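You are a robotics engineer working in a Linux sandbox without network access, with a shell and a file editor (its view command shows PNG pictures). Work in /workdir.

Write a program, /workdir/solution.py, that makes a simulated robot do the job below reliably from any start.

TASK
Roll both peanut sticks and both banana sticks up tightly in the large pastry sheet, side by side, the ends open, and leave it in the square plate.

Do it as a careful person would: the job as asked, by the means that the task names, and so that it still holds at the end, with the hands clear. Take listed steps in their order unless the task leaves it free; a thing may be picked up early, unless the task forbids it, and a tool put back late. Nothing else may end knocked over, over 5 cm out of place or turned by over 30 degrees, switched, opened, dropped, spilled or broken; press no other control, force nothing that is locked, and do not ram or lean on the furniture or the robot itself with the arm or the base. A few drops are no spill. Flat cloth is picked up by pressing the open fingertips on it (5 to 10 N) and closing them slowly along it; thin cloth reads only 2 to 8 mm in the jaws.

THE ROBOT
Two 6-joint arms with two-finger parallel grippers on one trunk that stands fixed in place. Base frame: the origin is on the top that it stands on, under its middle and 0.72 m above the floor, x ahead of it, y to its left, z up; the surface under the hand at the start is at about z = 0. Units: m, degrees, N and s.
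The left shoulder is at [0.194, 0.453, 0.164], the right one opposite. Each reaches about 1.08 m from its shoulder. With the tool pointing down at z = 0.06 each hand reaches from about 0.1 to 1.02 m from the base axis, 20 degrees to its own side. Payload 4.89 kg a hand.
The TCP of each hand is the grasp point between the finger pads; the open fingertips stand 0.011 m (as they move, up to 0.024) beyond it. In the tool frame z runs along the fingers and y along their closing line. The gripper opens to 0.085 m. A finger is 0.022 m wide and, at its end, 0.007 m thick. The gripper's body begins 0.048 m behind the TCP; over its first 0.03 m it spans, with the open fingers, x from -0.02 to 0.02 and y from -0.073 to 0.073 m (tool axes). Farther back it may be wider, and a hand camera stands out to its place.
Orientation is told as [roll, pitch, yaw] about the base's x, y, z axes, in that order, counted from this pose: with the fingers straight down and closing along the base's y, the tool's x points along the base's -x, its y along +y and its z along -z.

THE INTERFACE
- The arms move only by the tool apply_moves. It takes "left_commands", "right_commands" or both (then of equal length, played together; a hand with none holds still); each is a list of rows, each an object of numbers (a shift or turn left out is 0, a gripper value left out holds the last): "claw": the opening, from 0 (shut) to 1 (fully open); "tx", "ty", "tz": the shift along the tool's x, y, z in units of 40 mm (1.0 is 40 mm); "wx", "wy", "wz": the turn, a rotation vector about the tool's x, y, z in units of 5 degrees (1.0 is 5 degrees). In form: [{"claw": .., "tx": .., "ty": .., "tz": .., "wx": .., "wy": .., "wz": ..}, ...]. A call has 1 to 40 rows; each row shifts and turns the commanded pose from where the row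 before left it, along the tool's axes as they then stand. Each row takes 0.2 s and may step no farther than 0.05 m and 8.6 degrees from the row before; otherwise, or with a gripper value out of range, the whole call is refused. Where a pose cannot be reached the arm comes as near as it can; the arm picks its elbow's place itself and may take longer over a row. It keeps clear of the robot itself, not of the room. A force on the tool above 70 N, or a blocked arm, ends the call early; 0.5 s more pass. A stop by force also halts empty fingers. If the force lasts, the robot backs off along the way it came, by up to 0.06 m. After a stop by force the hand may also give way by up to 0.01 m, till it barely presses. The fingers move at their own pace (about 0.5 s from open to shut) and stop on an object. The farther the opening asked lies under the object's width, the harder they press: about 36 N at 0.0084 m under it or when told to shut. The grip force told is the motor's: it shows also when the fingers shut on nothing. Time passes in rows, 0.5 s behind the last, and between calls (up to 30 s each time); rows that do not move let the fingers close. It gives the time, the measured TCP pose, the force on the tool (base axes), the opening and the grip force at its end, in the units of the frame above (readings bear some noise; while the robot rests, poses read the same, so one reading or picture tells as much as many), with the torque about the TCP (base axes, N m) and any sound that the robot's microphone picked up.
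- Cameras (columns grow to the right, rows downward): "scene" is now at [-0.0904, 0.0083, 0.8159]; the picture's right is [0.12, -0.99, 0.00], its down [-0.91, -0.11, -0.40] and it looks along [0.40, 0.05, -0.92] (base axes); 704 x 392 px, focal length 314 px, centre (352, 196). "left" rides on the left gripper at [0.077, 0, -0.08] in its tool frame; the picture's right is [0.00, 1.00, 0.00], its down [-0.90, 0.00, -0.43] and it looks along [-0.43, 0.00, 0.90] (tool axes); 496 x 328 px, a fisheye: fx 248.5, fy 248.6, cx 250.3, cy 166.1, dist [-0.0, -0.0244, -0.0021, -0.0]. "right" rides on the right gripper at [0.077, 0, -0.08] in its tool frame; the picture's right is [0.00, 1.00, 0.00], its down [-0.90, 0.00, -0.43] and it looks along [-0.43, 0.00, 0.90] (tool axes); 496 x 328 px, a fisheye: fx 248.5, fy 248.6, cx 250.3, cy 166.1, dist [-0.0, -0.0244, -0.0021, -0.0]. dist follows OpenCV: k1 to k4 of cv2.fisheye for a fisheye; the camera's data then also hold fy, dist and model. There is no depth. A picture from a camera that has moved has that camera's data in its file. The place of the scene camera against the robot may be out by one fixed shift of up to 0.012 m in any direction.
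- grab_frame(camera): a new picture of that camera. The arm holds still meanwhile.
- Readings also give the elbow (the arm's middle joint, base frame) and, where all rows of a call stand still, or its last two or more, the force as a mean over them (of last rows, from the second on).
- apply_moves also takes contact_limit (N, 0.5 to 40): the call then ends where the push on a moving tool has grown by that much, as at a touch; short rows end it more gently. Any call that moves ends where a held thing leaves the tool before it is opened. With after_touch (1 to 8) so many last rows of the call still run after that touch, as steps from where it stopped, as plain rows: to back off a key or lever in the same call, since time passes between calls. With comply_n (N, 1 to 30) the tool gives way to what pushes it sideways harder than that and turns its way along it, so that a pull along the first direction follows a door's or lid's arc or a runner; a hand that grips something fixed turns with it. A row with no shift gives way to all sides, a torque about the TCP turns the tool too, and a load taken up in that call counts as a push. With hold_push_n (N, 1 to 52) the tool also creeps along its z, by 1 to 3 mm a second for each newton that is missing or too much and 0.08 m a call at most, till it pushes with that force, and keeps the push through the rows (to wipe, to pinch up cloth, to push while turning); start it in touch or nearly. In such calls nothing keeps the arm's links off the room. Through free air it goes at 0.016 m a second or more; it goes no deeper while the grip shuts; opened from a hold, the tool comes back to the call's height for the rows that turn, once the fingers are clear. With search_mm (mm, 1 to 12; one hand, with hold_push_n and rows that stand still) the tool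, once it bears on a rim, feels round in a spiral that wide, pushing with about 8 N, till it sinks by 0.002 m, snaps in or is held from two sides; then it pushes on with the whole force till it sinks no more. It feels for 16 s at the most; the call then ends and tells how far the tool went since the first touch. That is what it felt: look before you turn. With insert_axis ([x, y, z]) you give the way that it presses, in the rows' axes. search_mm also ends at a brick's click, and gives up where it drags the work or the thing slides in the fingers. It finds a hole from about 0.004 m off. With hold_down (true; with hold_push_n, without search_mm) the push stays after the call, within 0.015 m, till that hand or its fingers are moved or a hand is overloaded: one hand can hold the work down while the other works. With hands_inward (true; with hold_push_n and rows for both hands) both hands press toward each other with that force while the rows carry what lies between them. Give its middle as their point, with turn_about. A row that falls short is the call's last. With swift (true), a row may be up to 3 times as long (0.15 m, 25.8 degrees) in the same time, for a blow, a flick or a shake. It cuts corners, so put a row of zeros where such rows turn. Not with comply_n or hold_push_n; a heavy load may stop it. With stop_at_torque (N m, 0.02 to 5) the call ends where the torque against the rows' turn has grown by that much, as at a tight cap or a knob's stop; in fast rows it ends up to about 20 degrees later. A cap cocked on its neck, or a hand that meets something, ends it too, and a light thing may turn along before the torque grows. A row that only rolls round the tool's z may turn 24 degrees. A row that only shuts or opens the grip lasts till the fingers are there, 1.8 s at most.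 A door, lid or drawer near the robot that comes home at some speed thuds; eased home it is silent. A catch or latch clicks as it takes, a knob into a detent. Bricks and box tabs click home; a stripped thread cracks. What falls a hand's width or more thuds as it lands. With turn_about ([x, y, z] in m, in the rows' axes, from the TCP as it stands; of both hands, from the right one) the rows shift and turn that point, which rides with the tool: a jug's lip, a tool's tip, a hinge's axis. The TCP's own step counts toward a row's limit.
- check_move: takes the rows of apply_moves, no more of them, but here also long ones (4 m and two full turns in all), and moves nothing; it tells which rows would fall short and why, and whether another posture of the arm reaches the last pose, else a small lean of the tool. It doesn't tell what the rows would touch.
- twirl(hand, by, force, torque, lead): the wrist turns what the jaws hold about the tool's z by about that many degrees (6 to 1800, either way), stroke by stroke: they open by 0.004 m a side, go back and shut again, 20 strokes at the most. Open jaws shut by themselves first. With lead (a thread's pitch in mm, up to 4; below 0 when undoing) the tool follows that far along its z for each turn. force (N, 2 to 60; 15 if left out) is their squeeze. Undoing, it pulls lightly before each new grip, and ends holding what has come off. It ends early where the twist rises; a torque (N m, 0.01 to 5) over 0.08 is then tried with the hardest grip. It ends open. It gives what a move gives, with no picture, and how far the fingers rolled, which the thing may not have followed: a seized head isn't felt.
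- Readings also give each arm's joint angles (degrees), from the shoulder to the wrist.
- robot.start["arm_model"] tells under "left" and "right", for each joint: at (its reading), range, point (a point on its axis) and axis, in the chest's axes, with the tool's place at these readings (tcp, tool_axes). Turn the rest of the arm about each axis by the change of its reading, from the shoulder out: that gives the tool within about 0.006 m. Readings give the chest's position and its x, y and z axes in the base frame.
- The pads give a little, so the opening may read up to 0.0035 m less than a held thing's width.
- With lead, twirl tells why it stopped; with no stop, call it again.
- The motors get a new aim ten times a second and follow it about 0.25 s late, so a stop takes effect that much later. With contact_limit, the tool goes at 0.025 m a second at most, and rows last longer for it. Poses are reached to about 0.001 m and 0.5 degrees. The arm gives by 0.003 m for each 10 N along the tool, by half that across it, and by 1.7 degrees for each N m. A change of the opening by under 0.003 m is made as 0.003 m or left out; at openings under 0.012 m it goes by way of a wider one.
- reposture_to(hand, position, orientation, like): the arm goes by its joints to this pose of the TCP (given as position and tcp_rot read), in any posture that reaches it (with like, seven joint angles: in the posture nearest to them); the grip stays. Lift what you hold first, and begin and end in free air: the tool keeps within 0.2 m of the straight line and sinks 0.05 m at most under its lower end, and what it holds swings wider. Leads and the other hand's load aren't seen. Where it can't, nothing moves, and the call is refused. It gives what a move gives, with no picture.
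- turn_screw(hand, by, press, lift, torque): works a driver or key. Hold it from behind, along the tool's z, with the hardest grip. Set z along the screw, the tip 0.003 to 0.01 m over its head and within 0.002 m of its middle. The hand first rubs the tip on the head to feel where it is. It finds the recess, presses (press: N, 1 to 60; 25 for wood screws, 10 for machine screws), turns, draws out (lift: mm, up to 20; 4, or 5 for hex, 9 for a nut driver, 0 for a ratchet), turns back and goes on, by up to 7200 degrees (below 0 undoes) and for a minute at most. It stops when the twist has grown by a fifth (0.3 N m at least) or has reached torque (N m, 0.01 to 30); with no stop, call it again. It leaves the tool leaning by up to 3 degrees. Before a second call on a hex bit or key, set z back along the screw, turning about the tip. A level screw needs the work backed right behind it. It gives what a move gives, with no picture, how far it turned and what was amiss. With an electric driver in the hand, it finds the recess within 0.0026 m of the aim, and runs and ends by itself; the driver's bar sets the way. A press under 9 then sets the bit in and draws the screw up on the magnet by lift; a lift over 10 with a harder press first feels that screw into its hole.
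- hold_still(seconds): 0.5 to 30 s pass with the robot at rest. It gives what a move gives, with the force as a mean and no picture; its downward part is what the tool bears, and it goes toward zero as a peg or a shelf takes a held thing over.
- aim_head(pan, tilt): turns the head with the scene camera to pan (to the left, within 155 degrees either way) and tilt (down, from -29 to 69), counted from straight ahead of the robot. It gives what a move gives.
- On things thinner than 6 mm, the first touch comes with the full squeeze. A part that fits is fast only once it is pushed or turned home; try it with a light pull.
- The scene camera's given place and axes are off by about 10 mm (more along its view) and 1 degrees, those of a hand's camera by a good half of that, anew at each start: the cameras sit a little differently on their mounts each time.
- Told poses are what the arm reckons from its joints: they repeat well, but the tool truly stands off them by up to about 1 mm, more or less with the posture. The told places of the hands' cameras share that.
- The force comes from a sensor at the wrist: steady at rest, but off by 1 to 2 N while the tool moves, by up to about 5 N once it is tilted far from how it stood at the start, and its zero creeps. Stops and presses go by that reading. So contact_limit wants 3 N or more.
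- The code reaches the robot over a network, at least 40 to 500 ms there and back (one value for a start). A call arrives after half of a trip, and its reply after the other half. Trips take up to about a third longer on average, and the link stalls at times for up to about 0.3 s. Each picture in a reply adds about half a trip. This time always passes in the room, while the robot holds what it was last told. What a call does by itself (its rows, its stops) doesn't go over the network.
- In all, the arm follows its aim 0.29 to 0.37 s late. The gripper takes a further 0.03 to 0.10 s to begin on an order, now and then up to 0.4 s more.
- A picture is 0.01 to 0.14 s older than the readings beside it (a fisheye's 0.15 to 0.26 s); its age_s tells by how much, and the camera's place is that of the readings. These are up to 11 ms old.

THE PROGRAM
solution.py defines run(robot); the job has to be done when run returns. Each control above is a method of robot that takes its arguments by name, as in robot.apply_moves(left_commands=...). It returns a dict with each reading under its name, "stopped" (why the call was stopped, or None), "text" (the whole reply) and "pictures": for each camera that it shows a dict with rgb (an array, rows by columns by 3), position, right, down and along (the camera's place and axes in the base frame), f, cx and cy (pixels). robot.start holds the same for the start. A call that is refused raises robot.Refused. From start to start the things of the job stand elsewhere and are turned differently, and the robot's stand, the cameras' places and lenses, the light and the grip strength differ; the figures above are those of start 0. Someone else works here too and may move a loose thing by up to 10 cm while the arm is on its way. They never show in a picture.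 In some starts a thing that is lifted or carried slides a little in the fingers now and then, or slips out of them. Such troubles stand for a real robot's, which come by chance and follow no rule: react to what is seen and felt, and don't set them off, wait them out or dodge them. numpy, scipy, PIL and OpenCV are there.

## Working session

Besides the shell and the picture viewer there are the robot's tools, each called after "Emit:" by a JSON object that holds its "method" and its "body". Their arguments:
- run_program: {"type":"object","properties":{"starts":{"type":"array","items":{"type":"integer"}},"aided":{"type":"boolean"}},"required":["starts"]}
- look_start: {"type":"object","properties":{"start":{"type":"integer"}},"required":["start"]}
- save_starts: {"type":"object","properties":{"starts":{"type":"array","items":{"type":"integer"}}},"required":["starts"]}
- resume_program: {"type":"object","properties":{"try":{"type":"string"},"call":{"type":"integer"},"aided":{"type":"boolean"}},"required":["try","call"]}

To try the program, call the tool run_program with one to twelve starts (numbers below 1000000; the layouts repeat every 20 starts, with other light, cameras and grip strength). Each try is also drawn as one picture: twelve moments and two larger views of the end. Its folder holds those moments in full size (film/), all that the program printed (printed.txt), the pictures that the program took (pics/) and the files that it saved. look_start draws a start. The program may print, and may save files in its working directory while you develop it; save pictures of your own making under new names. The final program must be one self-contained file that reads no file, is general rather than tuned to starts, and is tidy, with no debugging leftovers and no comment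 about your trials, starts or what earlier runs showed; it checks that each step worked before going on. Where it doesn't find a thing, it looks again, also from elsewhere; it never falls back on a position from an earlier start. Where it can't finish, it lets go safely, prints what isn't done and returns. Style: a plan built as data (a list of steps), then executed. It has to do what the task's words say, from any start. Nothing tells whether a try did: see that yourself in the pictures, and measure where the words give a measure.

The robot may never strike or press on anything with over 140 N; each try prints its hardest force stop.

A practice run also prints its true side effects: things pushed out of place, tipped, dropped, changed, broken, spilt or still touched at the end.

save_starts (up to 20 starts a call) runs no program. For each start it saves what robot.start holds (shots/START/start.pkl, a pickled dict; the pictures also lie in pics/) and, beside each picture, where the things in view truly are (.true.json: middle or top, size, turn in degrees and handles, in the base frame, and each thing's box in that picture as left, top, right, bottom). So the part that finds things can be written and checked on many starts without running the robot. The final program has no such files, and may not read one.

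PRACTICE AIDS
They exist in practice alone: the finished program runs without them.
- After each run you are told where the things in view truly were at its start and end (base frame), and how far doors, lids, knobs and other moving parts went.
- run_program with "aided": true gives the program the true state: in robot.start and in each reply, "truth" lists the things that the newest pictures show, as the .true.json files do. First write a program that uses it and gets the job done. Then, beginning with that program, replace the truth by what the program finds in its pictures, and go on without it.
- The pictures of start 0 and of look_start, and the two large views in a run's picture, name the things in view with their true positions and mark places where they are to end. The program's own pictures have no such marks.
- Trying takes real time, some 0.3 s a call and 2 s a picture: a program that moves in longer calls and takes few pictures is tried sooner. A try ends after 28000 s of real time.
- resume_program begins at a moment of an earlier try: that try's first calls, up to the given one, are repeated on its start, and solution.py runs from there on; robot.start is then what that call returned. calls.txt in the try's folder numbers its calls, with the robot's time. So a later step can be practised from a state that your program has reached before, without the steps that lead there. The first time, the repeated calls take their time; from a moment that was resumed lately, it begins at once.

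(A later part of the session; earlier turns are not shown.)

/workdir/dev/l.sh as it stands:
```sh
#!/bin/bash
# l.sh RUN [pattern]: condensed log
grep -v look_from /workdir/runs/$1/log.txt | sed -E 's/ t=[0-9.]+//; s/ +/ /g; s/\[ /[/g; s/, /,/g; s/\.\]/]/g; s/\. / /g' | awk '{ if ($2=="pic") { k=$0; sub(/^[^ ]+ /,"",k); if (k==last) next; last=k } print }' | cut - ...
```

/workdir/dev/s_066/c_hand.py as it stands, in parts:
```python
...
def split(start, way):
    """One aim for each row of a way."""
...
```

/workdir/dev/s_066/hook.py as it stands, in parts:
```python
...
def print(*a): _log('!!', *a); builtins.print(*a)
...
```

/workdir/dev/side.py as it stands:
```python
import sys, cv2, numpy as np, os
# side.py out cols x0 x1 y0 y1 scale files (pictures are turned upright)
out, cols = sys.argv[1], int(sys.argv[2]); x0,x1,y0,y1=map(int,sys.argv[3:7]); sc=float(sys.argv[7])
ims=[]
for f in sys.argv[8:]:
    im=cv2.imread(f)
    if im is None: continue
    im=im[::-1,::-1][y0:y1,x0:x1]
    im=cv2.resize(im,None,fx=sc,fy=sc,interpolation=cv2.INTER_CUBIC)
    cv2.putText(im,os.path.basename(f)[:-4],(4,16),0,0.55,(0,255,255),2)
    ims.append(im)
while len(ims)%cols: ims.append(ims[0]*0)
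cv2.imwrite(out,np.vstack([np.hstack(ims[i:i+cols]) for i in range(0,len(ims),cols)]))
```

View /tmp/a.png

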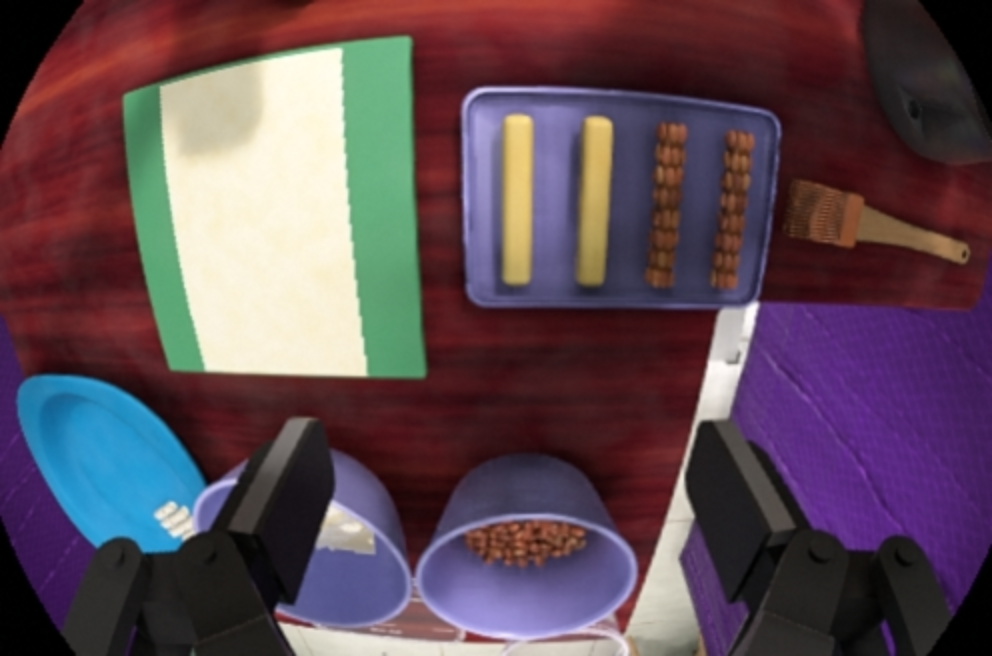

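```bash
cd /workdir && cat dev/s/x3.py dev/s/x4.py dev/r.py dev/tr.py dev/s/_resume.py; dev/l.sh 066_start612 170 | sed -n '/find room/,$p' | head -40; dev/l.sh 053_start514 170 | sed -n '/find room/,$p' | head -24
```

```text
def _shot(tag):
    job = _job
    v = View(job.robot.grab_frame(camera='right')['pictures']['right'])
    name = f"f{_shot.n:03d}_{tag}"; _shot.n += 1
    cv2.imwrite(name + '.png', v.picture['rgb'][:, :, ::-1]); pickle.dump((v.picture, tuple(job.pile), job.robot.truth), open(name + '.pkl', 'wb'))
_shot.n = 0
def _observe(job, d=82, z=75, lean=8):
    right = Hand(job.robot, 'right'); right.reply = job.hand.reply; right.aim = right.measured(OPEN)
    yaw = job.pile.yaw; p = job.pile.point(d)
    right.move(*(Aim([60, -420, 340] + 285 * heading(angle), pointing(-20)) for angle in range(125, 64, -20)), Aim(np.array([280, -190, 340]), pointing(-20)), Aim(np.array([400, -200, 300]), pointing(-20)),
               *(Aim(np.array([400, -200, 300]), pointing(y)) for y in (40, 100, 140, 180 + yaw)))
    for d, z, lean in ((d, z, lean), (90, 85, 14), (100, 95, 20)):
        p = job.pile.point(d)
        way = (Aim(raised(p + [60, 0, 0], 250), pointing(180 + yaw, -lean - 10)), Aim(raised(p, z), pointing(180 + yaw, -lean), pace=25))
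        if right.reaches(*way): right.move(*way); break
    _shot('start')
def _probe(job):
    hand = job.hand; hand.aim = hand.measured(45.5)
    _observe(job)
    for o in ((38.5,), (35.06,), (39.46,), (34.46,), (38.44,), (33.44,), (36.5,), (39.5,), (33.4,), (38,), (33,), (36.5,), (39.5,), (45,)):
        hand.set_jaws(*o); _shot(f'o{o[-1]:.0f}_w{hand.width:.1f}_g{hand.grip:.1f}')
PLAN = [Step('probe', _probe, (), 1)]
# r.py RUN CALL [extra files]: build solution.py so that it resumes at the step that was running at that call
import sys, re, base64, subprocess, pickle
run, call = sys.argv[1], int(sys.argv[2])
titles = []; best = None
for l in open(f'/workdir/runs/{run}/log.txt'):
    m = re.match(r'== (.*) call (\d+)', l)
    if m and int(m[2]) <= call: best = (m[1], int(m[2]))
blob = base64.b64encode(open(f'/workdir/runs/{run}/state{best[1]:03d}.pkl', 'rb').read()).decode()
open('/workdir/dev/s/_resume.py', 'w').write(f'''
import base64
_init = Job.__init__
def _init2(self, robot):
    _init(self, robot); robot.n = {call}
    for k, v in pickle.loads(base64.b64decode("{blob}")).items():
        if k == 'mount': self.hand.mount = v
        else: setattr(self, k, Box(*v) if isinstance(v, tuple) and len(v) == 4 else v)
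Job.__init__ = _init2
PLAN = PLAN[[s.title for s in PLAN].index({best[0]!r}):]
''')
print(best)
subprocess.run(['/workdir/dev/b.sh', '_resume.py', *sys.argv[3:]])
# tr.py RUN [glob]: truth per film frame, in the pile's frame (across, z); corners (across, z)
import sys, glob, pickle, numpy as np
for f in sorted(glob.glob(f'/workdir/runs/{sys.argv[1]}/' + (sys.argv[2] if len(sys.argv) > 2 else 'f*') + '.pkl')):
    pic, pile, T = pickle.load(open(f, 'rb'))
    T = T.get('things') if isinstance(T, dict) else T
    c, yaw = pile[0], np.radians(pile[1]); v = np.array([-np.sin(yaw), np.cos(yaw), 0])
    loc = lambda p: f"({(np.array(p) * 1000 - c) @ v:.1f},{p[2] * 1000:.1f})"
    S = sorted([t for t in T if t['name'].endswith('stick')], key=lambda t: (t['name'][0] != 'p', -(np.array(t['centre']) @ v)))
    sh = [t for t in T if t['name'].endswith('sheet')]
    print(f.split('/')[-1][:-4].ljust(18), *[t['name'][0] + loc(t['centre']) for t in S], '|', *([loc(p) for p in sh[0]['own_corners']] if sh else []))

import base64
_init = Job.__init__
def _init2(self, robot):
    _init(self, robot); robot.n = 123
    for k, v in pickle.loads(base64.b64decode("gASVVgQAAAAAAAB9lCiMB2F0dGVtcHSUSwCMBWJvYXJklCiMFm51bXB5Ll9jb3JlLm11bHRpYXJyYXmUjAxfcmVjb25zdHJ1Y3SUk5SMBW51bXB5lIwHbmRhcnJheZSTlEsAhZRDAWKUh5RSlChLAUsDhZRoBowFZHR5cGWUk5SMAmY4lImIh5RSlChLA4wBPJROTk5K/////0r/////SwB0lGKJQxjenQsnrFdpQA8DesSLlkHAAAAAAAAAIECUdJRiaAOMBnNjYWxhcpSTlGgSQwimTiP/ltbRv5SGlFKUaBhoEkMICbLhq0tbaUCUhpRSlGgYaBJDCKQGpts+3WhAlIaUUpR0lIwFcGxhdGWUKGgFaAhLAIWUaAqHlFKUKEsBSwOFlGgSiUMYXL92vvqmekAMl/Z8QmZvwAAAAAAAABBAlHSUYmgYaBJDCOA2UIJYvwJAlIaUUpRoGGgSQwge7AmnGOJwQJSGlFKUaBhoEkMIHuwJpxjicECUhpRSlHSUjAVzaGVldJQoaAVoCEsAhZRoCoeUUpQoSwFLA4WUaBKJQxgB4pDUZfZpQI0NuJNfXEjAAAAAAAAAIECUdJRiaBhoEkMIJVPm3PE8V0CUhpRSlGgYaBJDCAAAAAAAwGhAlIaUUpRoGGgSQwhC8R5V0dteQJSGlFKUdJSMBHBpbGWUKGgFaAhLAIWUaAqHlFKUKEsBSwOFlGgSiUMYQWaPT4LsaUD78zSEZF1FwAAAAAAAACJAlHSUYmgYaBJDCIBkypw7ngdAlIaUUpRHQFfAAAAAAABHQEAAAAAAAAB0lIwEcm9sbJQoaAVoCEsAhZRoCoeUUpQoSwFLA4WUaBKJQxhBZo9PguxpQPvzNIRkXUXAAAAAAAAAIECUdJRiaE5HQFfAAAAAAABHQEAAAAAAAAB0lIwHbGFuZGluZ5QoaAVoCEsAhZRoCoeUUpQoSwFLA4WUaBKJQxiJl7pfOHp6QPH+YvoovG/AAAAAAAAAEECUdJRiaBhoEkMIuFfZ5j4XR8CUhpRSlEsASwB0lIwHaGFzX2xpcJRoGGgPjAJiMZSJiIeUUpQoSwOMAXyUTk5OSv////9K/////0sAdJRiQwEBlIaUUpSMDHN0aWNrX3BsYWNlc5R9lCiMBnBlYW51dJRoBWgISwCFlGgKh5RSlChLAUsDhZRoEolDGBhXSCYx+WlAl0k9Sj5mRcAAAAAAAAAiQJR0lGKMBmJhbmF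uYZRoBWgISwCFlGgKh5RSlChLAUsDhZRoEolDGO7PoI6gzWlA3oZX6QI6RcAAAAAAAAA5QJR0lGJ1jAlzdGlmZm5lc3OUaBhoEkMIkiRJkiRJFUCUhpRSlIwEc3RlcJSMBXNlcnZllIwFbW91bnSUaAVoCEsAhZRoCoeUUpQoSwFLBoWUaBKJQzAS4cLC4Izzv/ARRCJqEg9Apo/84dT+EEC5cJ3nA/a9vx2L170MSsi/21HVmaPG0L+UdJRidS4=")).items():
        if k == 'mount': self.hand.mount = v
        else: setattr(self, k, Box(*v) if isinstance(v, tuple) and len(v) == 4 else v)
Job.__init__ = _init2
PLAN = PLAN[[s.title for s in PLAN].index('put the roll in the plate'):]
== find room in the plate call 118
 seen the plate [B(481.4,-201.2,4 y2.5 269.1x269.1) <2350>]
 landing B(478.2,-204.2,4 y-46.8 0.0x0.0)
== put the roll in the plate call 121
 seen a closed roll B(270.7,-10.1,38 y173.7 129.8x49.4)
[125] clasp_roll l3 p=[270.3 -13.5 68.8] r=[0.1,0.1,-1.4] F=[0.2,-0.9,-0.1] w=54.4 g=0.1 
[126] descend l7 p=[270.6 -13.4 34.4] r=[0.1,0.1,-1.4] F=[0.4,-0.2,-0.4] w=54.4 g=0.1 
[127] clasp_roll l4 p=[270.6 -11.8 36.9] r=[0.1,0.1,-1.4] F=[-0.2,-0.6,-0.2] w=45.4 g=0.1 
[128] clasp_roll l2 p=[270.6 -11.9 37 ] r=[0.0,0.1,-1.4] F=[0.1,-0.6,-0.1] w=35.5 g=0.3 
[129] squeeze l2 p=[270.6 -11.9 37 ] r=[0.0,0.1,-1.4] F=[0.1,-0.4,0.0] w=35.2 g=0.7 
[130] squeeze l4 p=[271.3 -12.1 38.7] r=[-0.2,-0.2,-1.3] F=[0.0,-2.3,2.8] w=34.9 g=6.0 
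[131] try_lift l2 p=[270.4 -11.7 44.9] r=[0.1,-0.2,-1.3] F=[0.3,-0.6,-1.8] w=34.9 g=5.8 
[132] carry_roll l12 p=[477.4 -204.3 83.1] r=[0.2,0.2,-46.8] F=[0.5,-0.5,-0.4] w=33.6 g=0.0 stopped in row 12 (left hand): the held thing left the tool; the commanded pos
[134] carry_roll l1 p=[478 -203.5 63.6] r=[0.2,0.2,-46.8] F=[0.2,-0.1,-0.4] w=33.6 g=0.0 
[135] descend l7 p=[477.9 -204.6 44.3] r=[0.1,0.2,-46.8] F=[-0.1,-0.9,0.4] w=33.6 g=0.6 stopped in row 7 (left hand): the force on the tool changed by as much as was aske
[136] release_roll l6 p=[480.2 -202.4 78.5] r=[-0.3,0.0,-46.8] F=[-0.2,-0.5,-0.8] w=59.5 g=0.1 
 seen a closed roll B(467.3,-177.8,34 y147.2 107.9x138.6)
 seen a closed roll B(460.3,-190.1,34 y61.9 110.6x115.1)
== leave the roll tightly closed call 142
 seen a closed roll B(470.6,-177.4,34 y148.2 108.9x143.2)
!! Could not leave the roll tightly closed: the roll has come open.
[146] let_go l4 p=[454.3 -200 144.6] r=[-0.1,-0.1,-117.9] F=[0.7,-0.6,-0.8] w=85.1 g=0.1 
 seen a closed roll B(465.4,-176.9,34 y146.9 107.6x138.1)
!! Could not leave the roll tightly closed: the roll lies too wide open for the jaws.
[150] let_go l4 p=[480.7 -184.4 144.1] r=[0.1,0.1,-31.9] F=[0.7,-0.4,-0.2] w=85.1 g=0.0 
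 seen a closed roll B(465.7,-177.2,34 y146.9 108.4x138.1)
!! Could not leave the roll tightly closed: the roll lies too wide open for the jaws.
[154] let_go l4 p=[480.7 -184.4 144.1] r=[0.1,0.1,-31.9] F=[0.5,-0.6,-0.3] w=85.1 g=0.0 
!! Not done: leave the roll tightly closed.
== find room in the plate call 125
 seen the plate [B(426.7,-251.1,4 y2.4 269.8x269.8) <2342>]
 landing B(423.9,-253.9,4 y-46.1 0.0x0.0)
== put the roll in the plate call 128
 seen a closed roll B(205.1,-40.1,38 y0.0 128.0x44.0)
[132] clasp_roll l3 p=[203.3 -42.9 68.8] r=[0.1,0.1,0.5] F=[0.2,-0.1,0.4] w=53.2 g=0.0 
[133] descend l8 p=[202.9 -43.2 32.6] r=[0.1,0.1,0.5] F=[0.0,-0.1,0.6] w=53.2 g=0.1 
[134] clasp_roll l4 p=[203.4 -42.3 34.5] r=[0.1,0.1,0.5] F=[0.4,0.0,0.0] w=38.1 g=0.4 
[135] squeeze l3 p=[203 -40.4 35.2] r=[-0.2,-0.1,0.5] F=[0.3,0.0,-0.6] w=34.7 g=4.9 
[136] go l13 p=[423.1 -253.3 85.1] r=[-0.2,-0.3,-46.2] F=[0.3,0.2,0.0] w=33.6 g=0.0 
!! Could not put the roll in the plate: the roll slipped from the fingers.
[137] let_go l4 p=[423 -252.9 109.1] r=[-0.2,-0.3,-46.2] F=[0.1,-0.1,-0.4] w=41.6 g=0.2 
!! Could not put the roll in the plate: a closed roll is not to be seen.
[153] let_go l4 p=[417.8 -264.8 254.1] r=[0.0,0.1,-116.1] F=[0.6,0.0,0.1] w=85.1 g=0.1 
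!! Could not put the roll in the plate: a closed roll is not to be seen.
[169] let_go l4 p=[417.3 -264.3 253.8] r=[-0.1,0.3,-115.9] F=[0.6,0.2,0.0] w=85.1 g=0.1 
!! Could not put the roll in the plate: a closed roll is not to be seen.
[185] let_go l4 p=[417.8 -264.4 254.5] r=[0.1,0.0,-116.2] F=[0.7,0.0,0.0] w=85.1 g=0.0 
!! Could not put the roll in the plate: a closed roll is not to be seen.
[201] let_go l4 p=[417.8 -264.1 254.2] r=[-0.1,0.2,-116.2] F=[0.6,0.0,-0.4] w=85.1 g=0.2 
!! Not done: put the roll in the plate; leave the roll tightly closed.
```

```bash
cd /workdir && ls runs/053_start514 | head -5; tail -30 runs/053_start514/printed.txt | cut -c1-220; grep -n "left the tool" -r runs/*/log.txt | cut -c1-260 | head -20; sed -n '130,140p' runs/053_start514/calls.txt | cut -c1-200; python3 dev/side.py /tmp/a.png 3 0 496 0 328 1.0 $(ls runs/053_start514/v1[3-4]*serve.png | head -3) $(ls runs/066_start612/v1[2-3]*serve.png | head -3)
```

```text
calls.txt
film
film.png
log.txt
pics
Could not put the roll in the plate: the roll slipped from the fingers.
Could not put the roll in the plate: a closed roll is not to be seen.
Could not put the roll in the plate: a closed roll is not to be seen.
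Could not put the roll in the plate: a closed roll is not to be seen.
Could not put the roll in the plate: a closed roll is not to be seen.
Not done: put the roll in the plate; leave the roll tightly closed.
runs/026_start10/log.txt:74:[63] carry left rows=18 t=116.1 real=19.9 p=[0.2465 0.0261 0.122 ] err=[-223.4  183.6   -1.8] rot=[-0.1, 0.0, 168.7] F=[-0.1, -0.1, 0.4] T=[0.02, -0.02, -0.03] w=0.0292 gf=0.0 stopped in row 5 (left hand): the held thing left the to
runs/026_start14/log.txt:49:[44] lift left rows=6 t=80.3 real=27.3 p=[ 0.2045 -0.0431  0.174 ] err=[ 0.8 -0.   0.4] rot=[0.0, 0.3, 2.0] F=[-0.3, 0.0, -0.2] T=[0.0, -0.06, -0.01] w=0.0332 gf=5.3 stopped in row 6 (left hand): the held thing left the tool; the co
runs/026_start14/log.txt:70:[59] grip left rows=11 t=108.3 real=27.2 p=[ 0.2033 -0.0445  0.0347] err=[ 0.8 -0.9 -0.7] rot=[0.2, -0.3, 180.0] F=[0.4, -0.7, -0.1] T=[0.12, 0.05, 0.0] w=0.0336 gf=1.0 stopped in row 11 (left hand): the held thing left the tool; th
runs/026_start15/log.txt:47:[42] grip left rows=11 t=71.2 real=26.5 p=[ 0.2318 -0.0229  0.0354] err=[-0.7  0.6 -0.1] rot=[0.4, -0.2, -15.2] F=[-0.5, 0.4, 0.8] T=[-0.03, -0.04, 0.03] w=0.0329 gf=15.1 stopped in row 11 (left hand): the held thing left the tool; 
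runs/026_start17/log.txt:51:[45] turn left rows=19 t=91.6 real=51.6 p=[ 0.2422 -0.1483  0.1696] err=[-0.1  1.1  0.1] rot=[-0.1, -0.1, 177.6] F=[-0.1, -0.2, -0.6] T=[0.02, -0.02, 0.0] w=0.032 gf=0.0 stopped in row 18 (left hand): the held thing left the tool; t
runs/026_start4/log.txt:50:[45] lift left rows=6 t=83.0 real=15.0 p=[0.1999 0.0356 0.0411] err=[-1.000e-01 -1.390e+01 -1.324e+02] rot=[0.2, -0.2, -0.5] F=[-0.2, 0.1, -1.4] T=[-0.01, -0.02, -0.02] w=0.0336 gf=5.0 stopped in row 1 (left hand): the held thing lef
runs/028_start12/log.txt:51:[44] arc left rows=13 t=72.9 real=46.2 p=[ 0.2705 -0.0322  0.071 ] err=[-1.1 -0.  -0.4] rot=[32.7, -0.3, -1.8] F=[1.7, 0.0, -1.6] T=[0.09, 0.24, 0.12] w=0.0 gf=18.8 stopped in row 13 (left hand): the held thing left the tool; the co
runs/028_start12/log.txt:66:[56] carry left rows=14 t=95.2 real=18.3 p=[ 0.2721 -0.027   0.0929] err=[-202.8  182.5   -0.5] rot=[0.0, 0.0, -6.8] F=[0.5, -0.6, -1.2] T=[0.07, 0.05, -0.04] w=0.0325 gf=0.0 stopped in row 5 (left hand): the held thing left the too
runs/028_start16/log.txt:78:[65] carry left rows=15 t=118.1 real=18.5 p=[ 0.2552 -0.0092  0.0928] err=[-214.7  198.3   -0.6] rot=[-0.1, 0.0, -8.3] F=[-0.2, 0.1, -0.5] T=[0.02, -0.02, 0.02] w=0.0328 gf=0.1 stopped in row 5 (left hand): the held thing left the t
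runs/028_start17/log.txt:69:[59] carry left rows=15 t=122.4 real=18.9 p=[ 0.2494 -0.0111  0.0928] err=[-220.5  196.4   -0.8] rot=[-0.2, -0.1, -6.5] F=[0.0, -0.3, 0.0] T=[0.05, 0.01, -0.02] w=0.0304 gf=0.0 stopped in row 5 (left hand): the held thing left the t
runs/028_start18/log.txt:66:[56] carry left rows=15 t=97.5 real=17.7 p=[ 0.2344 -0.0271  0.0928] err=[-243.5  184.4   -0.6] rot=[0.1, 0.1, -6.6] F=[0.0, 0.1, 0.0] T=[-0.03, 0.0, -0.01] w=0.0323 gf=0.1 stopped in row 5 (left hand): the held thing left the tool;
runs/028_start4/log.txt:68:[58] carry left rows=15 t=102.7 real=15.4 p=[0.199  0.0379 0.0928] err=[-220.9  195.4   -0.6] rot=[-0.2, 0.2, -3.3] F=[-0.3, 0.1, -0.2] T=[-0.03, -0.06, -0.01] w=0.0332 gf=0.1 stopped in row 5 (left hand): the held thing left the too
runs/029_start7/log.txt:10:[7] down0.005 left rows=5 t=19.8 real=12.4 p=[0.1833 0.0504 0.0358] err=[-0.2  0.6  1.8] rot=[0.1, 0.3, -99.1] F=[-0.5, -0.1, 0.3] T=[0.02, -0.02, 0.01] w=0.0496 gf=0.0 stopped in row 3 (left hand): the held thing left the tool; the 
runs/032_start0/log.txt:68:[57] grip left rows=11 t=89.4 real=41.9 p=[0.1813 0.0606 0.0348] err=[ 0.7  0.3 -0.6] rot=[-0.1, -0.4, 7.7] F=[-0.3, -0.1, -1.0] T=[0.05, -0.01, -0.02] w=0.0343 gf=1.5 stopped in row 11 (left hand): the held thing left the tool; the 
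runs/032_start15/log.txt:68:[56] carry left rows=14 t=91.9 real=20.9 p=[ 0.2348 -0.0188  0.0922] err=[-235.1  188.7   -1.2] rot=[0.2, 0.0, -18.3] F=[0.4, -0.3, 0.3] T=[0.03, 0.05, 0.0] w=0.0329 gf=0.1 stopped in row 5 (left hand): the held thing left the tool;
runs/032_start16/log.txt:45:[39] shut left rows=7 t=76.0 real=41.2 p=[0.2604 0.0725 0.0341] err=[-0.2 -0.1  0.1] rot=[-0.3, -0.1, -5.2] F=[-0.8, -0.5, -0.2] T=[0.0, -0.11, 0.0] w=0.0016 gf=41.9 stopped in row 7 (left hand): the held thing left the tool; the co
runs/032_start4/log.txt:72:[60] carry left rows=15 t=107.0 real=19.5 p=[0.2012 0.0526 0.0941] err=[-218.7  210.1    0.6] rot=[0.0, 0.3, -13.1] F=[-0.2, -0.3, -0.3] T=[0.03, -0.02, -0.03] w=0.0324 gf=0.2 stopped in row 5 (left hand): the held thing left the too
runs/050_start402/log.txt:51:[49] slide_sheet l3 t=84.0 p=[246.4  17.   61.3] r=[-0.2, -0.1, -0.2] F=[0.0, -0.2, -0.2] w=50.8 g=0.0 stopped in row 3 (left hand): the held thing left the tool; the commanded pose is now the measured one
runs/055_start514/log.txt:5:[139] _probe l1 t=220.5 p=[ 423.9 -253.6   67.9] r=[-0.2, 0.1, -46.1] F=[0.1, -0.3, 0.3] w=33.6 g=0.1 stopped in row 1 (left hand): the held thing left the tool; the commanded pose is now the measured one
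runs/057_start514/log.txt:3:[136] _probe l2 t=217.0 p=[202.6 -39.   34.7] r=[0.2, -0.1, 0.6] F=[0.7, 0.0, 0.4] w=44.1 g=0.1 stopped in row 2 (left hand): the held thing left the tool; the commanded pose is now the measured one
130 202.5 s apply_moves
131 202.8 s grab_frame
132 204.5 s apply_moves
133 206.9 s apply_moves
134 213.5 s apply_moves
135 215.5 s apply_moves
136 218.9 s apply_moves
137 220.8 s apply_moves
138 221.1 s check_move
139 222.5 s apply_moves
140 222.7 s grab_frame
```

View /tmp/a.png

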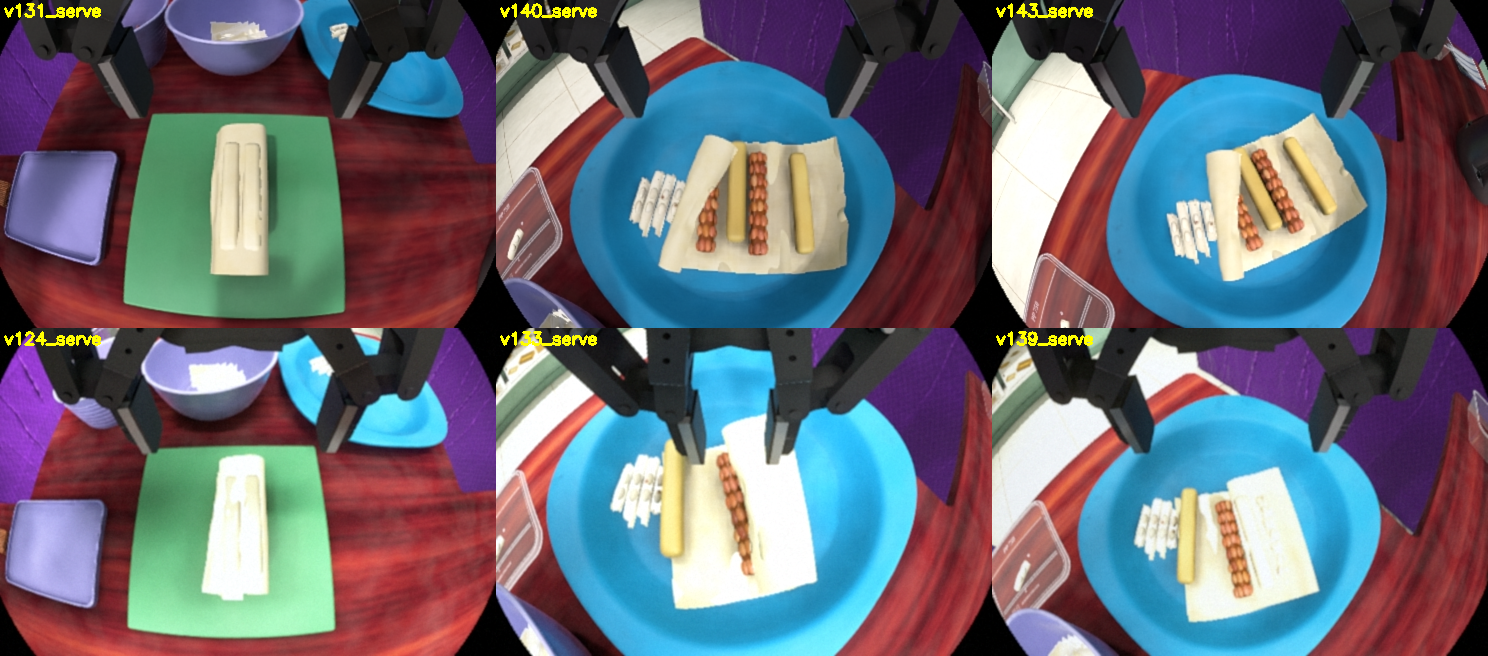

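```bash
cd /workdir && ls -d runs/05[4-9]* runs/06[0-5]*; for r in runs/05[5-9]_start514 runs/06[0-5]_start514; do [ -d $r ] && { echo "#### $r"; dev/l.sh ${r#runs/} 150 | grep -v ' pic' | head -24; }; done
```

```text
runs/054_start511
runs/055_start514
runs/056_start514
runs/057_start514
runs/058_start514
runs/059_start514
runs/060_start514
runs/061_start514
runs/062_start514
runs/063_start514
runs/064_start514
runs/065_start514
#### runs/055_start514
== probe call 135
[137] _probe l13 p=[424.2 -253.3 83.5] r=[-0.2,0.1,-46.2] F=[0.3,0.3,-0.8] w=34.3 g=2.6 
[139] _probe l1 p=[423.9 -253.6 67.9] r=[-0.2,0.1,-46.1] F=[0.1,-0.3,0.3] w=33.6 g=0.1 stopped in row 1 (left hand): the held thing left the tool; the
[141] descend l8 p=[424.6 -253.4 61.4] r=[-0.4,-0.2,-46.1] F=[0.5,-0.2,0.1] w=33.6 g=0.2 stopped in row 4 (left hand): the force on the tool changed b
[142] release_roll l5 p=[425.1 -252.7 79 ] r=[0.1,0.4,-46.1] F=[0.0,0.1,-0.5] w=60.5 g=0.1 
== leave the roll tightly closed call 142
 seen a closed roll B(433.7,-242.9,34 y42.8 140.6x115.6)
!! Could not leave the roll tightly closed: the roll has come open.
[146] let_go l4 p=[431.7 -263.1 143.7] r=[0.1,0.5,-46.1] F=[0.3,0.0,-0.4] w=85.1 g=0.1 
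 seen a closed roll B(434.3,-248.4,34 y42.7 138.8x113.6)
[151] clasp_roll l4 p=[404.5 -270.6 57.6] r=[-0.1,-0.2,42.7] F=[0.3,0.0,0.3] w=85.1 g=0.0 
[152] descend l8 p=[404.8 -270.4 31.7] r=[-0.5,0.0,42.7] F=[-0.4,-0.3,2.1] w=85.1 g=0.8 stopped in row 8 (left hand): the force on the tool changed by
!! Could not leave the roll tightly closed: something is in the way of the fingers.
[153] let_go l2 p=[404.8 -270.4 31.6] r=[-0.5,-0.1,42.8] F=[0.4,0.6,2.3] w=85.1 g=0.0 stopped in row 2 (left hand): the force on the tool changed by a
[154] let_go l8 p=[404.8 -269.9 109.8] r=[0.0,0.1,42.8] F=[0.3,-0.1,-0.7] w=85.1 g=0.2 
 seen a closed roll B(434.4,-248.3,34 y42.8 139.6x112.4)
[159] clasp_roll l4 p=[404.1 -269.6 58.5] r=[0.5,0.1,42.8] F=[0.4,-0.3,0.7] w=85.1 g=0.1 
[160] descend l8 p=[404.2 -269.6 31.8] r=[-0.4,0.2,42.7] F=[-0.4,0.4,2.8] w=85.1 g=0.1 stopped in row 8 (left hand): the force on the tool changed by 
!! Could not leave the roll tightly closed: something is in the way of the fingers.
[161] let_go l8 p=[404.7 -269.7 109.4] r=[0.5,0.1,42.8] F=[0.4,-0.3,-0.4] w=85.1 g=0.1 
!! Not done: leave the roll tightly closed.
[162] check<run left hand would fall short: row 12,13,14,15,16,17,18,19,20,21,22 (row 12: joint 6 at its end (1 is at the shoulder); sho
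#### runs/056_start514
== probe call 134
[136] _probe l3 p=[203.2 -40.5 35.8] r=[-0.2,-0.2,0.5] F=[0.7,-0.4,0.2] w=33.3 g=5.6 
[138] _probe l2 p=[203.2 -40.4 35.9] r=[-0.2,-0.1,0.5] F=[0.8,-0.3,0.0] w=33.3 g=5.9 
!! The roll lies in the plate.
#### runs/057_start514
== probe call 134
[135] _probe l2 p=[203.5 -40.2 35.2] r=[0.1,0.1,0.5] F=[0.3,-0.3,0.1] w=38.1 g=0.1 
[136] _probe l2 p=[202.6 -39 34.7] r=[0.2,-0.1,0.6] F=[0.7,0.0,0.4] w=44.1 g=0.1 stopped in row 2 (left hand): the held thing left the tool; the comma
asked 34.2
Traceback (most recent call last):
 File "solution.py",line 1221,in run
 _run(_Spy(robot))
 ~~~~^^^^^^^^^^^^^
 File "solution.py",line 1151,in run
 if not carry_out(job,step):
 ~~~~~~~~~^^^^^^^^^^^
 File "solution.py",line 1213,in carry_out
 r = _carry(job,step)
 File "solution.py",line 1137,in carry_out
 step.action(job,*step.arguments)
 ~~~~~~~~~~~^^^^^^^^^^^^^^^^^^^^^^
 File "solution.py",line 1251,in _probe
 if max(t['centre'][2] for t in T if t['name'].endswith('stick')) > 0.037: break
 ~~~^^^^^^^^^^^^^^^^^^^^^^^^^^^^^^^^^^^^^^^^^^^^^^^^^^^^^^^^^^
ValueError: max() iterable argument is empty

#### runs/058_start514
== probe call 134
time_s: 213.5
left_position: [0.2032,-0.0425,0.0345]
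left_tcp_rot: [0.1,0.1,0.5]
left_contact_force: [0.4,0.0,0.0]
left_torque: [0.03,0.06,0.01]
left_width: 0.0381
left_finger_force: 0.3
left_joint angles: [56.7,15.1,0.0,124.4,139.3,89.9,57.1]
left_elbow: [0.115,0.3238,0.574]
right_position: [-0.1732,-0.2571,0.3391]
right_tcp_rot: [0.0,-0.1,-19.8]
right_contact_force: [0.2,0.2,0.0]
right_torque: [-0.02,0.03,0.0]
right_width: 0.0851
right_finger_force: 0.0
right_joint angles: [117.0,-33.6,0.0,114.3,80.6,90.0,136.8]
right_elbow: [0.1609,-0.633,0.5179]
left joints allow a turn about the tool's z of: [230.0,-110.0]
chest position: [-0.0001,-0.0,0.164]
chest axes: [[1.0,0.0,0.0],[0.0,1.0,0.0],[0.0,0.0,1.0]]
head pan,tilt: [60.1,59.9]
[135] _probe l2 p=[203 -40.9 35.2] r=[0.1,0.1,0.5] F=[0.6,-0.5,-0.1] w=38.1 g=0.1 
[136] _probe l2 p=[203 -39.5 36.5] r=[0.0,0.0,0.6] F=[0.7,3.3,5.6] w=35.7 g=6.1 
#### runs/059_start514
== put the roll in the plate call 128
 seen a closed roll B(205.1,-39.2,38 y0.1 128.0x44.1)
[132] clasp_roll l3 p=[202.5 -42.9 69.4] r=[0.0,0.3,0.7] F=[0.2,-0.1,0.3] w=53.2 g=0.0 
[133] descend l8 p=[203.1 -43.2 33 ] r=[-0.3,-0.1,0.7] F=[0.3,-0.3,0.7] w=53.2 g=0.2 
[134] clasp_roll l3 p=[202.9 -42 35 ] r=[-0.3,-0.1,0.7] F=[0.4,0.0,0.0] w=45.1 g=0.1 
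[135] clasp_roll l2 p=[202.9 -42 35 ] r=[-0.3,-0.1,0.7] F=[0.2,-0.1,-0.1] w=38.5 g=0.2 
[136] squeeze l2 p=[202.9 -41.9 35 ] r=[-0.3,-0.1,0.7] F=[0.3,0.3,-0.3] w=34.7 g=5.2 
[138] try_lift l2 p=[202.9 -41.6 42.8] r=[-0.3,-0.1,0.7] F=[0.4,-0.3,-1.1] w=34.7 g=5.5 
[139] carry_roll l12 p=[424.3 -253.5 81.6] r=[0.4,0.1,-45.9] F=[0.0,0.1,-1.2] w=34.7 g=5.7 
[141] carry_roll l1 p=[423.6 -254.2 63.7] r=[-0.1,-0.1,-46.4] F=[0.3,0.1,-0.7] w=34.7 g=5.5 
[142] descend l7 p=[423.5 -254 31 ] r=[-0.1,-0.1,-46.3] F=[0.3,0.1,-0.4] w=34.7 g=5.1 
[143] release_roll l7 p=[425.3 -252.4 79 ] r=[-0.1,-0.1,-46.3] F=[-0.1,0.0,-0.3] w=59.8 g=0.0 
 seen a closed roll B(426.0,-255.4,34 y131.7 128.7x42.8)
== leave the roll tightly closed call 146
 seen a closed roll B(426.1,-255.2,34 y131.7 128.6x42.9)
!! The roll lies in the plate.
#### runs/060_start514
== put the roll in the plate call 128
 seen a closed roll B(205.1,-39.6,38 y0.1 128.0x43.1)
[132] clasp_roll l3 p=[202.3 -43.1 69.3] r=[0.0,0.2,0.7] F=[0.9,0.0,0.1] w=53.2 g=0.1 
[133] descend l8 p=[203.4 -42.6 32.8] r=[-0.1,0.2,0.7] F=[0.1,0.1,0.8] w=53.2 g=0.1 
[134] clasp_roll l3 p=[203.2 -40.2 34.6] r=[-0.1,0.2,0.7] F=[0.3,-0.2,0.1] w=45.1 g=0.0 
[135] clasp_roll l2 p=[203.2 -40.2 34.7] r=[-0.1,0.2,0.7] F=[0.3,-0.3,0.3] w=35.7 g=0.3 
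[136] squeeze l2 p=[203.2 -40.2 34.7] r=[-0.1,0.2,0.7] F=[0.5,-0.3,0.4] w=35.7 g=0.1 
[137] squeeze l4 p=[203.3 -40.6 35.2] r=[0.0,-0.3,0.8] F=[0.2,0.5,-0.2] w=35.3 g=1.0 
[138] squeeze l4 p=[203.7 -41.6 36.3] r=[-0.3,-0.3,0.7] F=[0.2,-1.3,4.3] w=32.9 g=6.9 
!! Could not put the roll in the plate: the jaws close too far.
[139] let_go l2 p=[203.5 -40.8 33.5] r=[-0.3,-0.3,0.7] F=[0.2,-0.3,0.4] w=31.1 g=36.1 stopped in row 2 (left hand): the force on the tool changed by a
[140] let_go l8 p=[204.1 -41.1 109.5] r=[-0.2,0.1,0.7] F=[0.3,0.0,-0.2] w=41.3 g=0.0 
 seen a closed roll B(204.1,-38.7,38 y2.5 128.9x49.4)
[144] clasp_roll l3 p=[203.3 -38.6 66.2] r=[-0.2,0.1,0.8] F=[0.3,0.0,0.3] w=61.2 g=0.0 
[145] descend l8 p=[203.5 -38.7 29.9] r=[-0.3,0.1,0.8] F=[0.4,0.1,0.6] w=61.2 g=0.1 
[146] clasp_roll l5 p=[202.9 -41.3 34.6] r=[-0.3,0.1,0.8] F=[0.4,0.1,-0.1] w=45.5 g=0.1 
[147] clasp_roll l2 p=[202.9 -41.3 35.1] r=[-0.3,0.1,0.8] F=[0.5,-0.1,1.4] w=36.0 g=1.8 
[148] squeeze l2 p=[202.9 -41.3 35 ] r=[-0.3,0.1,0.8] F=[0.4,-0.1,1.2] w=36.0 g=1.3 
[149] squeeze l4 p=[203 -40.9 34.6] r=[-0.2,0.1,0.7] F=[0.2,-0.4,-0.1] w=34.3 g=7.1 
[151] try_lift l2 p=[203.3 -40.8 42.9] r=[-0.2,0.1,0.7] F=[0.3,-0.3,-1.5] w=34.3 g=7.5 
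[152] carry_roll l12 p=[423.6 -253.6 83.9] r=[-0.1,0.0,-46.4] F=[0.5,0.5,-1.3] w=34.3 g=7.1 
[154] carry_roll l1 p=[423.9 -253.9 63.2] r=[-0.1,-0.1,-46.3] F=[0.3,0.3,-0.7] w=34.3 g=7.4 
[155] descend l7 p=[423.8 -253.7 31.1] r=[-0.1,-0.1,-46.3] F=[0.3,0.0,-0.7] w=34.3 g=7.2 
[156] release_roll l7 p=[425.2 -252.5 78.8] r=[-0.1,-0.1,-46.3] F=[0.3,0.2,-0.7] w=60.5 g=0.0 
#### runs/061_start514
== put the roll in the plate call 128
 seen a closed roll B(205.2,-39.7,38 y0.1 128.0x43.2)
[132] clasp_roll l3 p=[202.4 -42.1 68.9] r=[-0.1,0.3,0.3] F=[0.5,-0.2,0.1] w=53.2 g=0.1 
[133] descend l8 p=[203.8 -42.8 32.4] r=[-0.2,0.3,0.8] F=[0.3,-0.3,0.7] w=53.2 g=0.1 
[134] clasp_roll l3 p=[203.4 -41.4 34.3] r=[0.0,0.2,0.8] F=[0.1,-0.4,0.1] w=45.5 g=0.0 
[135] clasp_roll l2 p=[203.4 -41.4 34.3] r=[0.0,0.2,0.8] F=[0.2,-0.3,-0.1] w=38.5 g=0.1 
[136] squeeze l2 p=[203.4 -41.4 34.3] r=[0.0,0.2,0.8] F=[0.1,0.0,0.1] w=34.7 g=5.5 
[138] try_lift l2 p=[203.3 -41.3 42 ] r=[-0.1,0.2,0.8] F=[0.1,-0.3,-1.4] w=34.7 g=5.9 
[139] carry_roll l12 p=[424.9 -253.3 83.2] r=[-0.1,-0.2,-45.6] F=[0.2,0.3,-1.0] w=34.7 g=6.1 
[141] carry_roll l1 p=[423.9 -253.6 63.3] r=[0.3,0.0,-46.1] F=[0.1,0.2,-0.8] w=34.7 g=6.0 
[142] descend l7 p=[424.2 -253.5 31.2] r=[0.3,0.0,-46.1] F=[0.0,0.2,-0.8] w=34.7 g=5.6 
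[143] release_roll l7 p=[425.5 -252.2 79.3] r=[0.3,-0.1,-46.1] F=[0.3,-0.2,-0.3] w=59.8 g=0.0 
 seen a closed roll B(426.1,-254.4,34 y132.2 128.3x42.6)
== leave the roll tightly closed call 146
 seen a closed roll B(426.2,-254.4,34 y132.2 128.3x42.7)
!! The roll lies in the plate.
#### runs/062_start514
== probe call 128
[129] clasp_roll l11 p=[202.4 -42.5 69.5] r=[-0.1,0.2,0.6] F=[0.5,-0.1,0.0] w=53.2 g=0.0 
[130] descend l7 p=[203.5 -43.3 35.2] r=[-0.1,0.2,0.6] F=[0.3,0.1,0.3] w=53.2 g=0.1 
[131] clasp_roll l3 p=[203.1 -41.3 37.5] r=[-0.1,0.2,0.8] F=[-0.2,-0.2,0.1] w=45.1 g=0.0 
[132] clasp_roll l2 p=[203.1 -41.3 37.5] r=[-0.1,0.2,0.8] F=[-0.3,-0.2,0.1] w=38.5 g=0.5 
[133] _probe l3 p=[203.1 -41.3 37.5] r=[-0.1,0.2,0.8] F=[0.3,-0.5,0.0] w=38.5 g=0.1 
[134] _probe l3 p=[203.1 -41.2 39.7] r=[0.3,0.1,0.8] F=[0.3,3.0,5.5] w=34.7 g=13.7 
height 7
[136] _probe l2 p=[203.1 -40.8 40 ] r=[0.4,0.2,0.8] F=[0.2,-0.3,0.1] w=39.9 g=0.1 
[137] _probe l3 p=[202.8 -41.7 35.9] r=[-0.3,0.0,0.8] F=[0.3,0.2,0.3] w=39.5 g=0.2 
[138] _probe l3 p=[203.1 -41.1 38.5] r=[0.0,-0.3,0.8] F=[-0.1,-0.4,0.5] w=34.3 g=14.2 
height 7
[140] _probe l2 p=[203.1 -41.1 38.4] r=[0.0,-0.3,0.8] F=[0.1,0.1,0.2] w=40.3 g=0.1 
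[141] _probe l3 p=[203.3 -41.2 37.7] r=[0.0,-0.3,0.8] F=[0.1,0.0,0.1] w=40.3 g=0.0 
[142] _probe l3 p=[203.3 -41.4 38 ] r=[0.0,-0.3,0.8] F=[0.1,-1.1,0.9] w=34.7 g=9.1 
height 6
[143] _probe l2 p=[203.2 -41.2 37.8] r=[0.0,-0.3,0.8] F=[0.0,0.3,-0.1] w=40.9 g=0.1 
[144] _probe l3 p=[203.4 -41.1 36.4] r=[0.0,-0.3,0.8] F=[0.2,-0.2,0.0] w=40.9 g=0.0 
[145] _probe l3 p=[203.4 -41.1 37.2] r=[-0.1,-0.3,0.8] F=[0.2,0.1,0.6] w=34.3 g=13.6 
height 5
[146] _probe l2 p=[203.4 -41.2 36.2] r=[-0.1,-0.3,0.8] F=[0.3,0.0,0.1] w=40.3 g=0.1 
[147] _probe l3 p=[203.4 -41.1 36.2] r=[0.2,0.2,0.3] F=[0.4,-0.2,0.1] w=40.3 g=0.1 
[148] _probe l3 p=[203.3 -41 36.6] r=[-0.1,-0.3,0.7] F=[0.2,1.2,5.2] w=34.3 g=13.6 
height 4
#### runs/063_start514
== probe call 128
[129] clasp_roll l11 p=[202.4 -42.5 69.2] r=[-0.2,0.0,0.7] F=[0.2,-0.1,0.4] w=53.2 g=0.0 
[130] descend l7 p=[203.1 -43.1 36.2] r=[-0.1,0.1,0.6] F=[0.5,0.0,0.5] w=53.2 g=0.1 
[131] clasp_roll l3 p=[203 -40.8 36.9] r=[0.4,0.0,0.6] F=[0.2,-0.1,0.0] w=45.1 g=0.0 
[132] clasp_roll l2 p=[202.9 -40.8 37 ] r=[0.4,0.0,0.6] F=[0.1,-0.2,0.3] w=35.7 g=0.6 
[133] _probe l2 p=[202.9 -40.9 37 ] r=[0.3,0.0,0.6] F=[0.0,-0.4,0.3] w=34.7 g=10.1 
[134] try_lift l2 p=[202.7 -40.6 45 ] r=[0.4,0.0,0.6] F=[0.5,-0.3,-1.7] w=34.3 g=9.9 
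[135] _probe l2 p=[203.2 -41 75.1] r=[0.3,0.0,0.6] F=[0.2,0.1,-1.5] w=34.7 g=9.9 
!! The roll lies in the plate.
#### runs/064_start514
== probe call 128
[129] clasp_roll l11 p=[202.4 -42.5 69.5] r=[-0.1,0.2,0.6] F=[0.5,-0.1,0.0] w=53.2 g=0.0 
[130] descend l7 p=[203.5 -43.3 35.2] r=[-0.1,0.2,0.6] F=[0.3,0.1,0.3] w=53.2 g=0.1 
[131] clasp_roll l3 p=[203.1 -41.3 37.5] r=[-0.1,0.2,0.8] F=[-0.2,-0.2,0.1] w=45.1 g=0.0 
[132] clasp_roll l2 p=[203.1 -41.3 37.5] r=[-0.1,0.2,0.8] F=[-0.3,-0.2,0.1] w=38.5 g=0.5 
[133] _probe l2 p=[202.9 -41.8 38.6] r=[0.0,0.0,0.8] F=[0.1,-0.3,2.2] w=33.3 g=11.9 
[134] try_lift l2 p=[203 -41.6 44.8] r=[0.1,0.0,0.8] F=[0.4,-0.2,-1.5] w=33.3 g=11.8 
[135] _probe l2 p=[203 -41.8 75.9] r=[0.1,-0.1,0.8] F=[0.5,-0.1,-1.3] w=33.3 g=12.1 
!! The roll lies in the plate.
#### runs/065_start514
== probe call 128
[129] clasp_roll l11 p=[202.4 -42.5 69.2] r=[-0.2,0.0,0.7] F=[0.2,-0.1,0.4] w=53.2 g=0.0 
[130] descend l7 p=[203.1 -43.1 36.2] r=[-0.1,0.1,0.6] F=[0.5,0.0,0.5] w=53.2 g=0.1 
[131] clasp_roll l3 p=[203 -40.8 36.9] r=[0.4,0.0,0.6] F=[0.2,-0.1,0.0] w=45.1 g=0.0 
[132] clasp_roll l2 p=[202.9 -40.8 37 ] r=[0.4,0.0,0.6] F=[0.1,-0.2,0.3] w=35.7 g=0.6 
[133] _probe l2 p=[202.9 -40.9 37 ] r=[0.3,0.0,0.6] F=[0.0,-0.4,0.3] w=34.7 g=10.1 
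[134] try_lift l2 p=[202.7 -40.6 45 ] r=[0.4,0.0,0.6] F=[0.5,-0.3,-1.7] w=34.3 g=9.9 
[135] _probe l2 p=[203.2 -41 75.1] r=[0.3,0.0,0.6] F=[0.2,0.1,-1.5] w=34.7 g=9.9 
!! The roll lies in the plate.
```

```bash
cd /workdir && for r in runs/050_* runs/053_* runs/066_* runs/067_*; do [ -f $r/log.txt ] || continue; python3 - "$r" <<'E'
import sys,re
t=open(sys.argv[1]+'/log.txt').read()
i=t.find('== lay the peanut'); j=t.find('== wind the inner')
o=[]
for l in t[i:j].split('\n'):
    if l.startswith('=='): o.append('|'); continue
    if l.startswith('!!'): o.append('!!'+l[-30:]); continue
    m=re.match(r'\[\d+\] (\w+) .* w=([\d.]+) g=([\d.]+)',l)
    if m and m[1] in('squeeze',): o.append(f"{m[2]}/{m[3]}")
print(sys.argv[1][5:],' '.join(o))
E
done
```

```text
050_start402 | 32.4/3.7 | 31.2/3.7 | 32.9/0.8 35.5/0.1 32.4/3.9
050_start408 | 32.6/3.8 | 31.1/4.0 | 32.6/1.6
050_start416 | 32.4/4.2 | 31.2/3.3 | 32.4/1.7
050_start417 | 32.5/3.4 | 31.1/3.2 | 32.9/1.7
050_start422 | 32.3/2.8 | 31.6/2.9 | 32.3/1.3
050_start435 | 32.3/3.7 | 31.7/3.1 | 33.2/4.0
053_start500 | 32.5/3.1 | 31.3/4.7 | 32.9/2.1
053_start501 | 32.4/4.7 | 30.8/3.8 | 32.4/1.7
053_start503 | 32.4/3.2 | 31.2/3.0 | 32.8/2.3
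053_start504 | 32.3/2.6 | 31.2/3.0 | 32.8/1.0
053_start505 | 32.3/4.0 | 31.2/3.0 | 32.8/0.9 36.4/0.0 32.3/2.7
053_start507 | 32.5/3.3 | 31.6/3.3 | 32.9/0.4 35.7/0.0 32.5/5.6
053_start508 | 32.5/3.4 | 31.6/2.5 | 32.8/0.9 35.5/0.1 32.5/3.8
053_start509 | 32.4/3.6 | 31.2/3.1 | 32.8/1.4
053_start510 | 32.4/3.7 | 31.2/2.9 | 32.9/0.0 35.5/0.1 32.4/4.2
053_start511 | 32.4/4.7 | 31.7/3.2 | 32.8/2.7
053_start513 | 32.5/3.7 | 31.5/2.7 | 32.5/2.4
053_start514 | 32.5/4.4 | 31.5/3.7 | 32.9/1.9
066_start500 | 32.5/4.7 | 31.3/4.6
066_start503 | 32.4/3.2 | 31.2/2.7
066_start511 | 32.4/4.2 | 31.3/4.3
066_start514 | 32.5/4.3 | 31.5/3.3
066_start602 | 32.3/3.7 | 31.4/3.7
066_start606 | 32.4/6.0 | 31.2/5.3
066_start612 | 32.3/4.5 | 31.4/4.1
066_start615 | 32.4/4.7 | 31.3/4.1
066_start616 | 32.3/5.4 | 31.4/4.5
066_start617 | 32.4/4.3 | 31.2/3.2
066_start618 | 32.5/3.9 | 31.3/3.4
066_start619 | 32.4/5.5 | 31.3/3.9
067_start500 | | |
067_start511 | | |
067_start514 | !!eanut stick is not to be seen. !!eanut stick is not to be seen. !!eanut stick is not to be seen. !!eanut stick is not to be seen. !!d them; tighten the roll; hop.
067_start606 | | |
067_start612 | | |
067_start617 | | |
```

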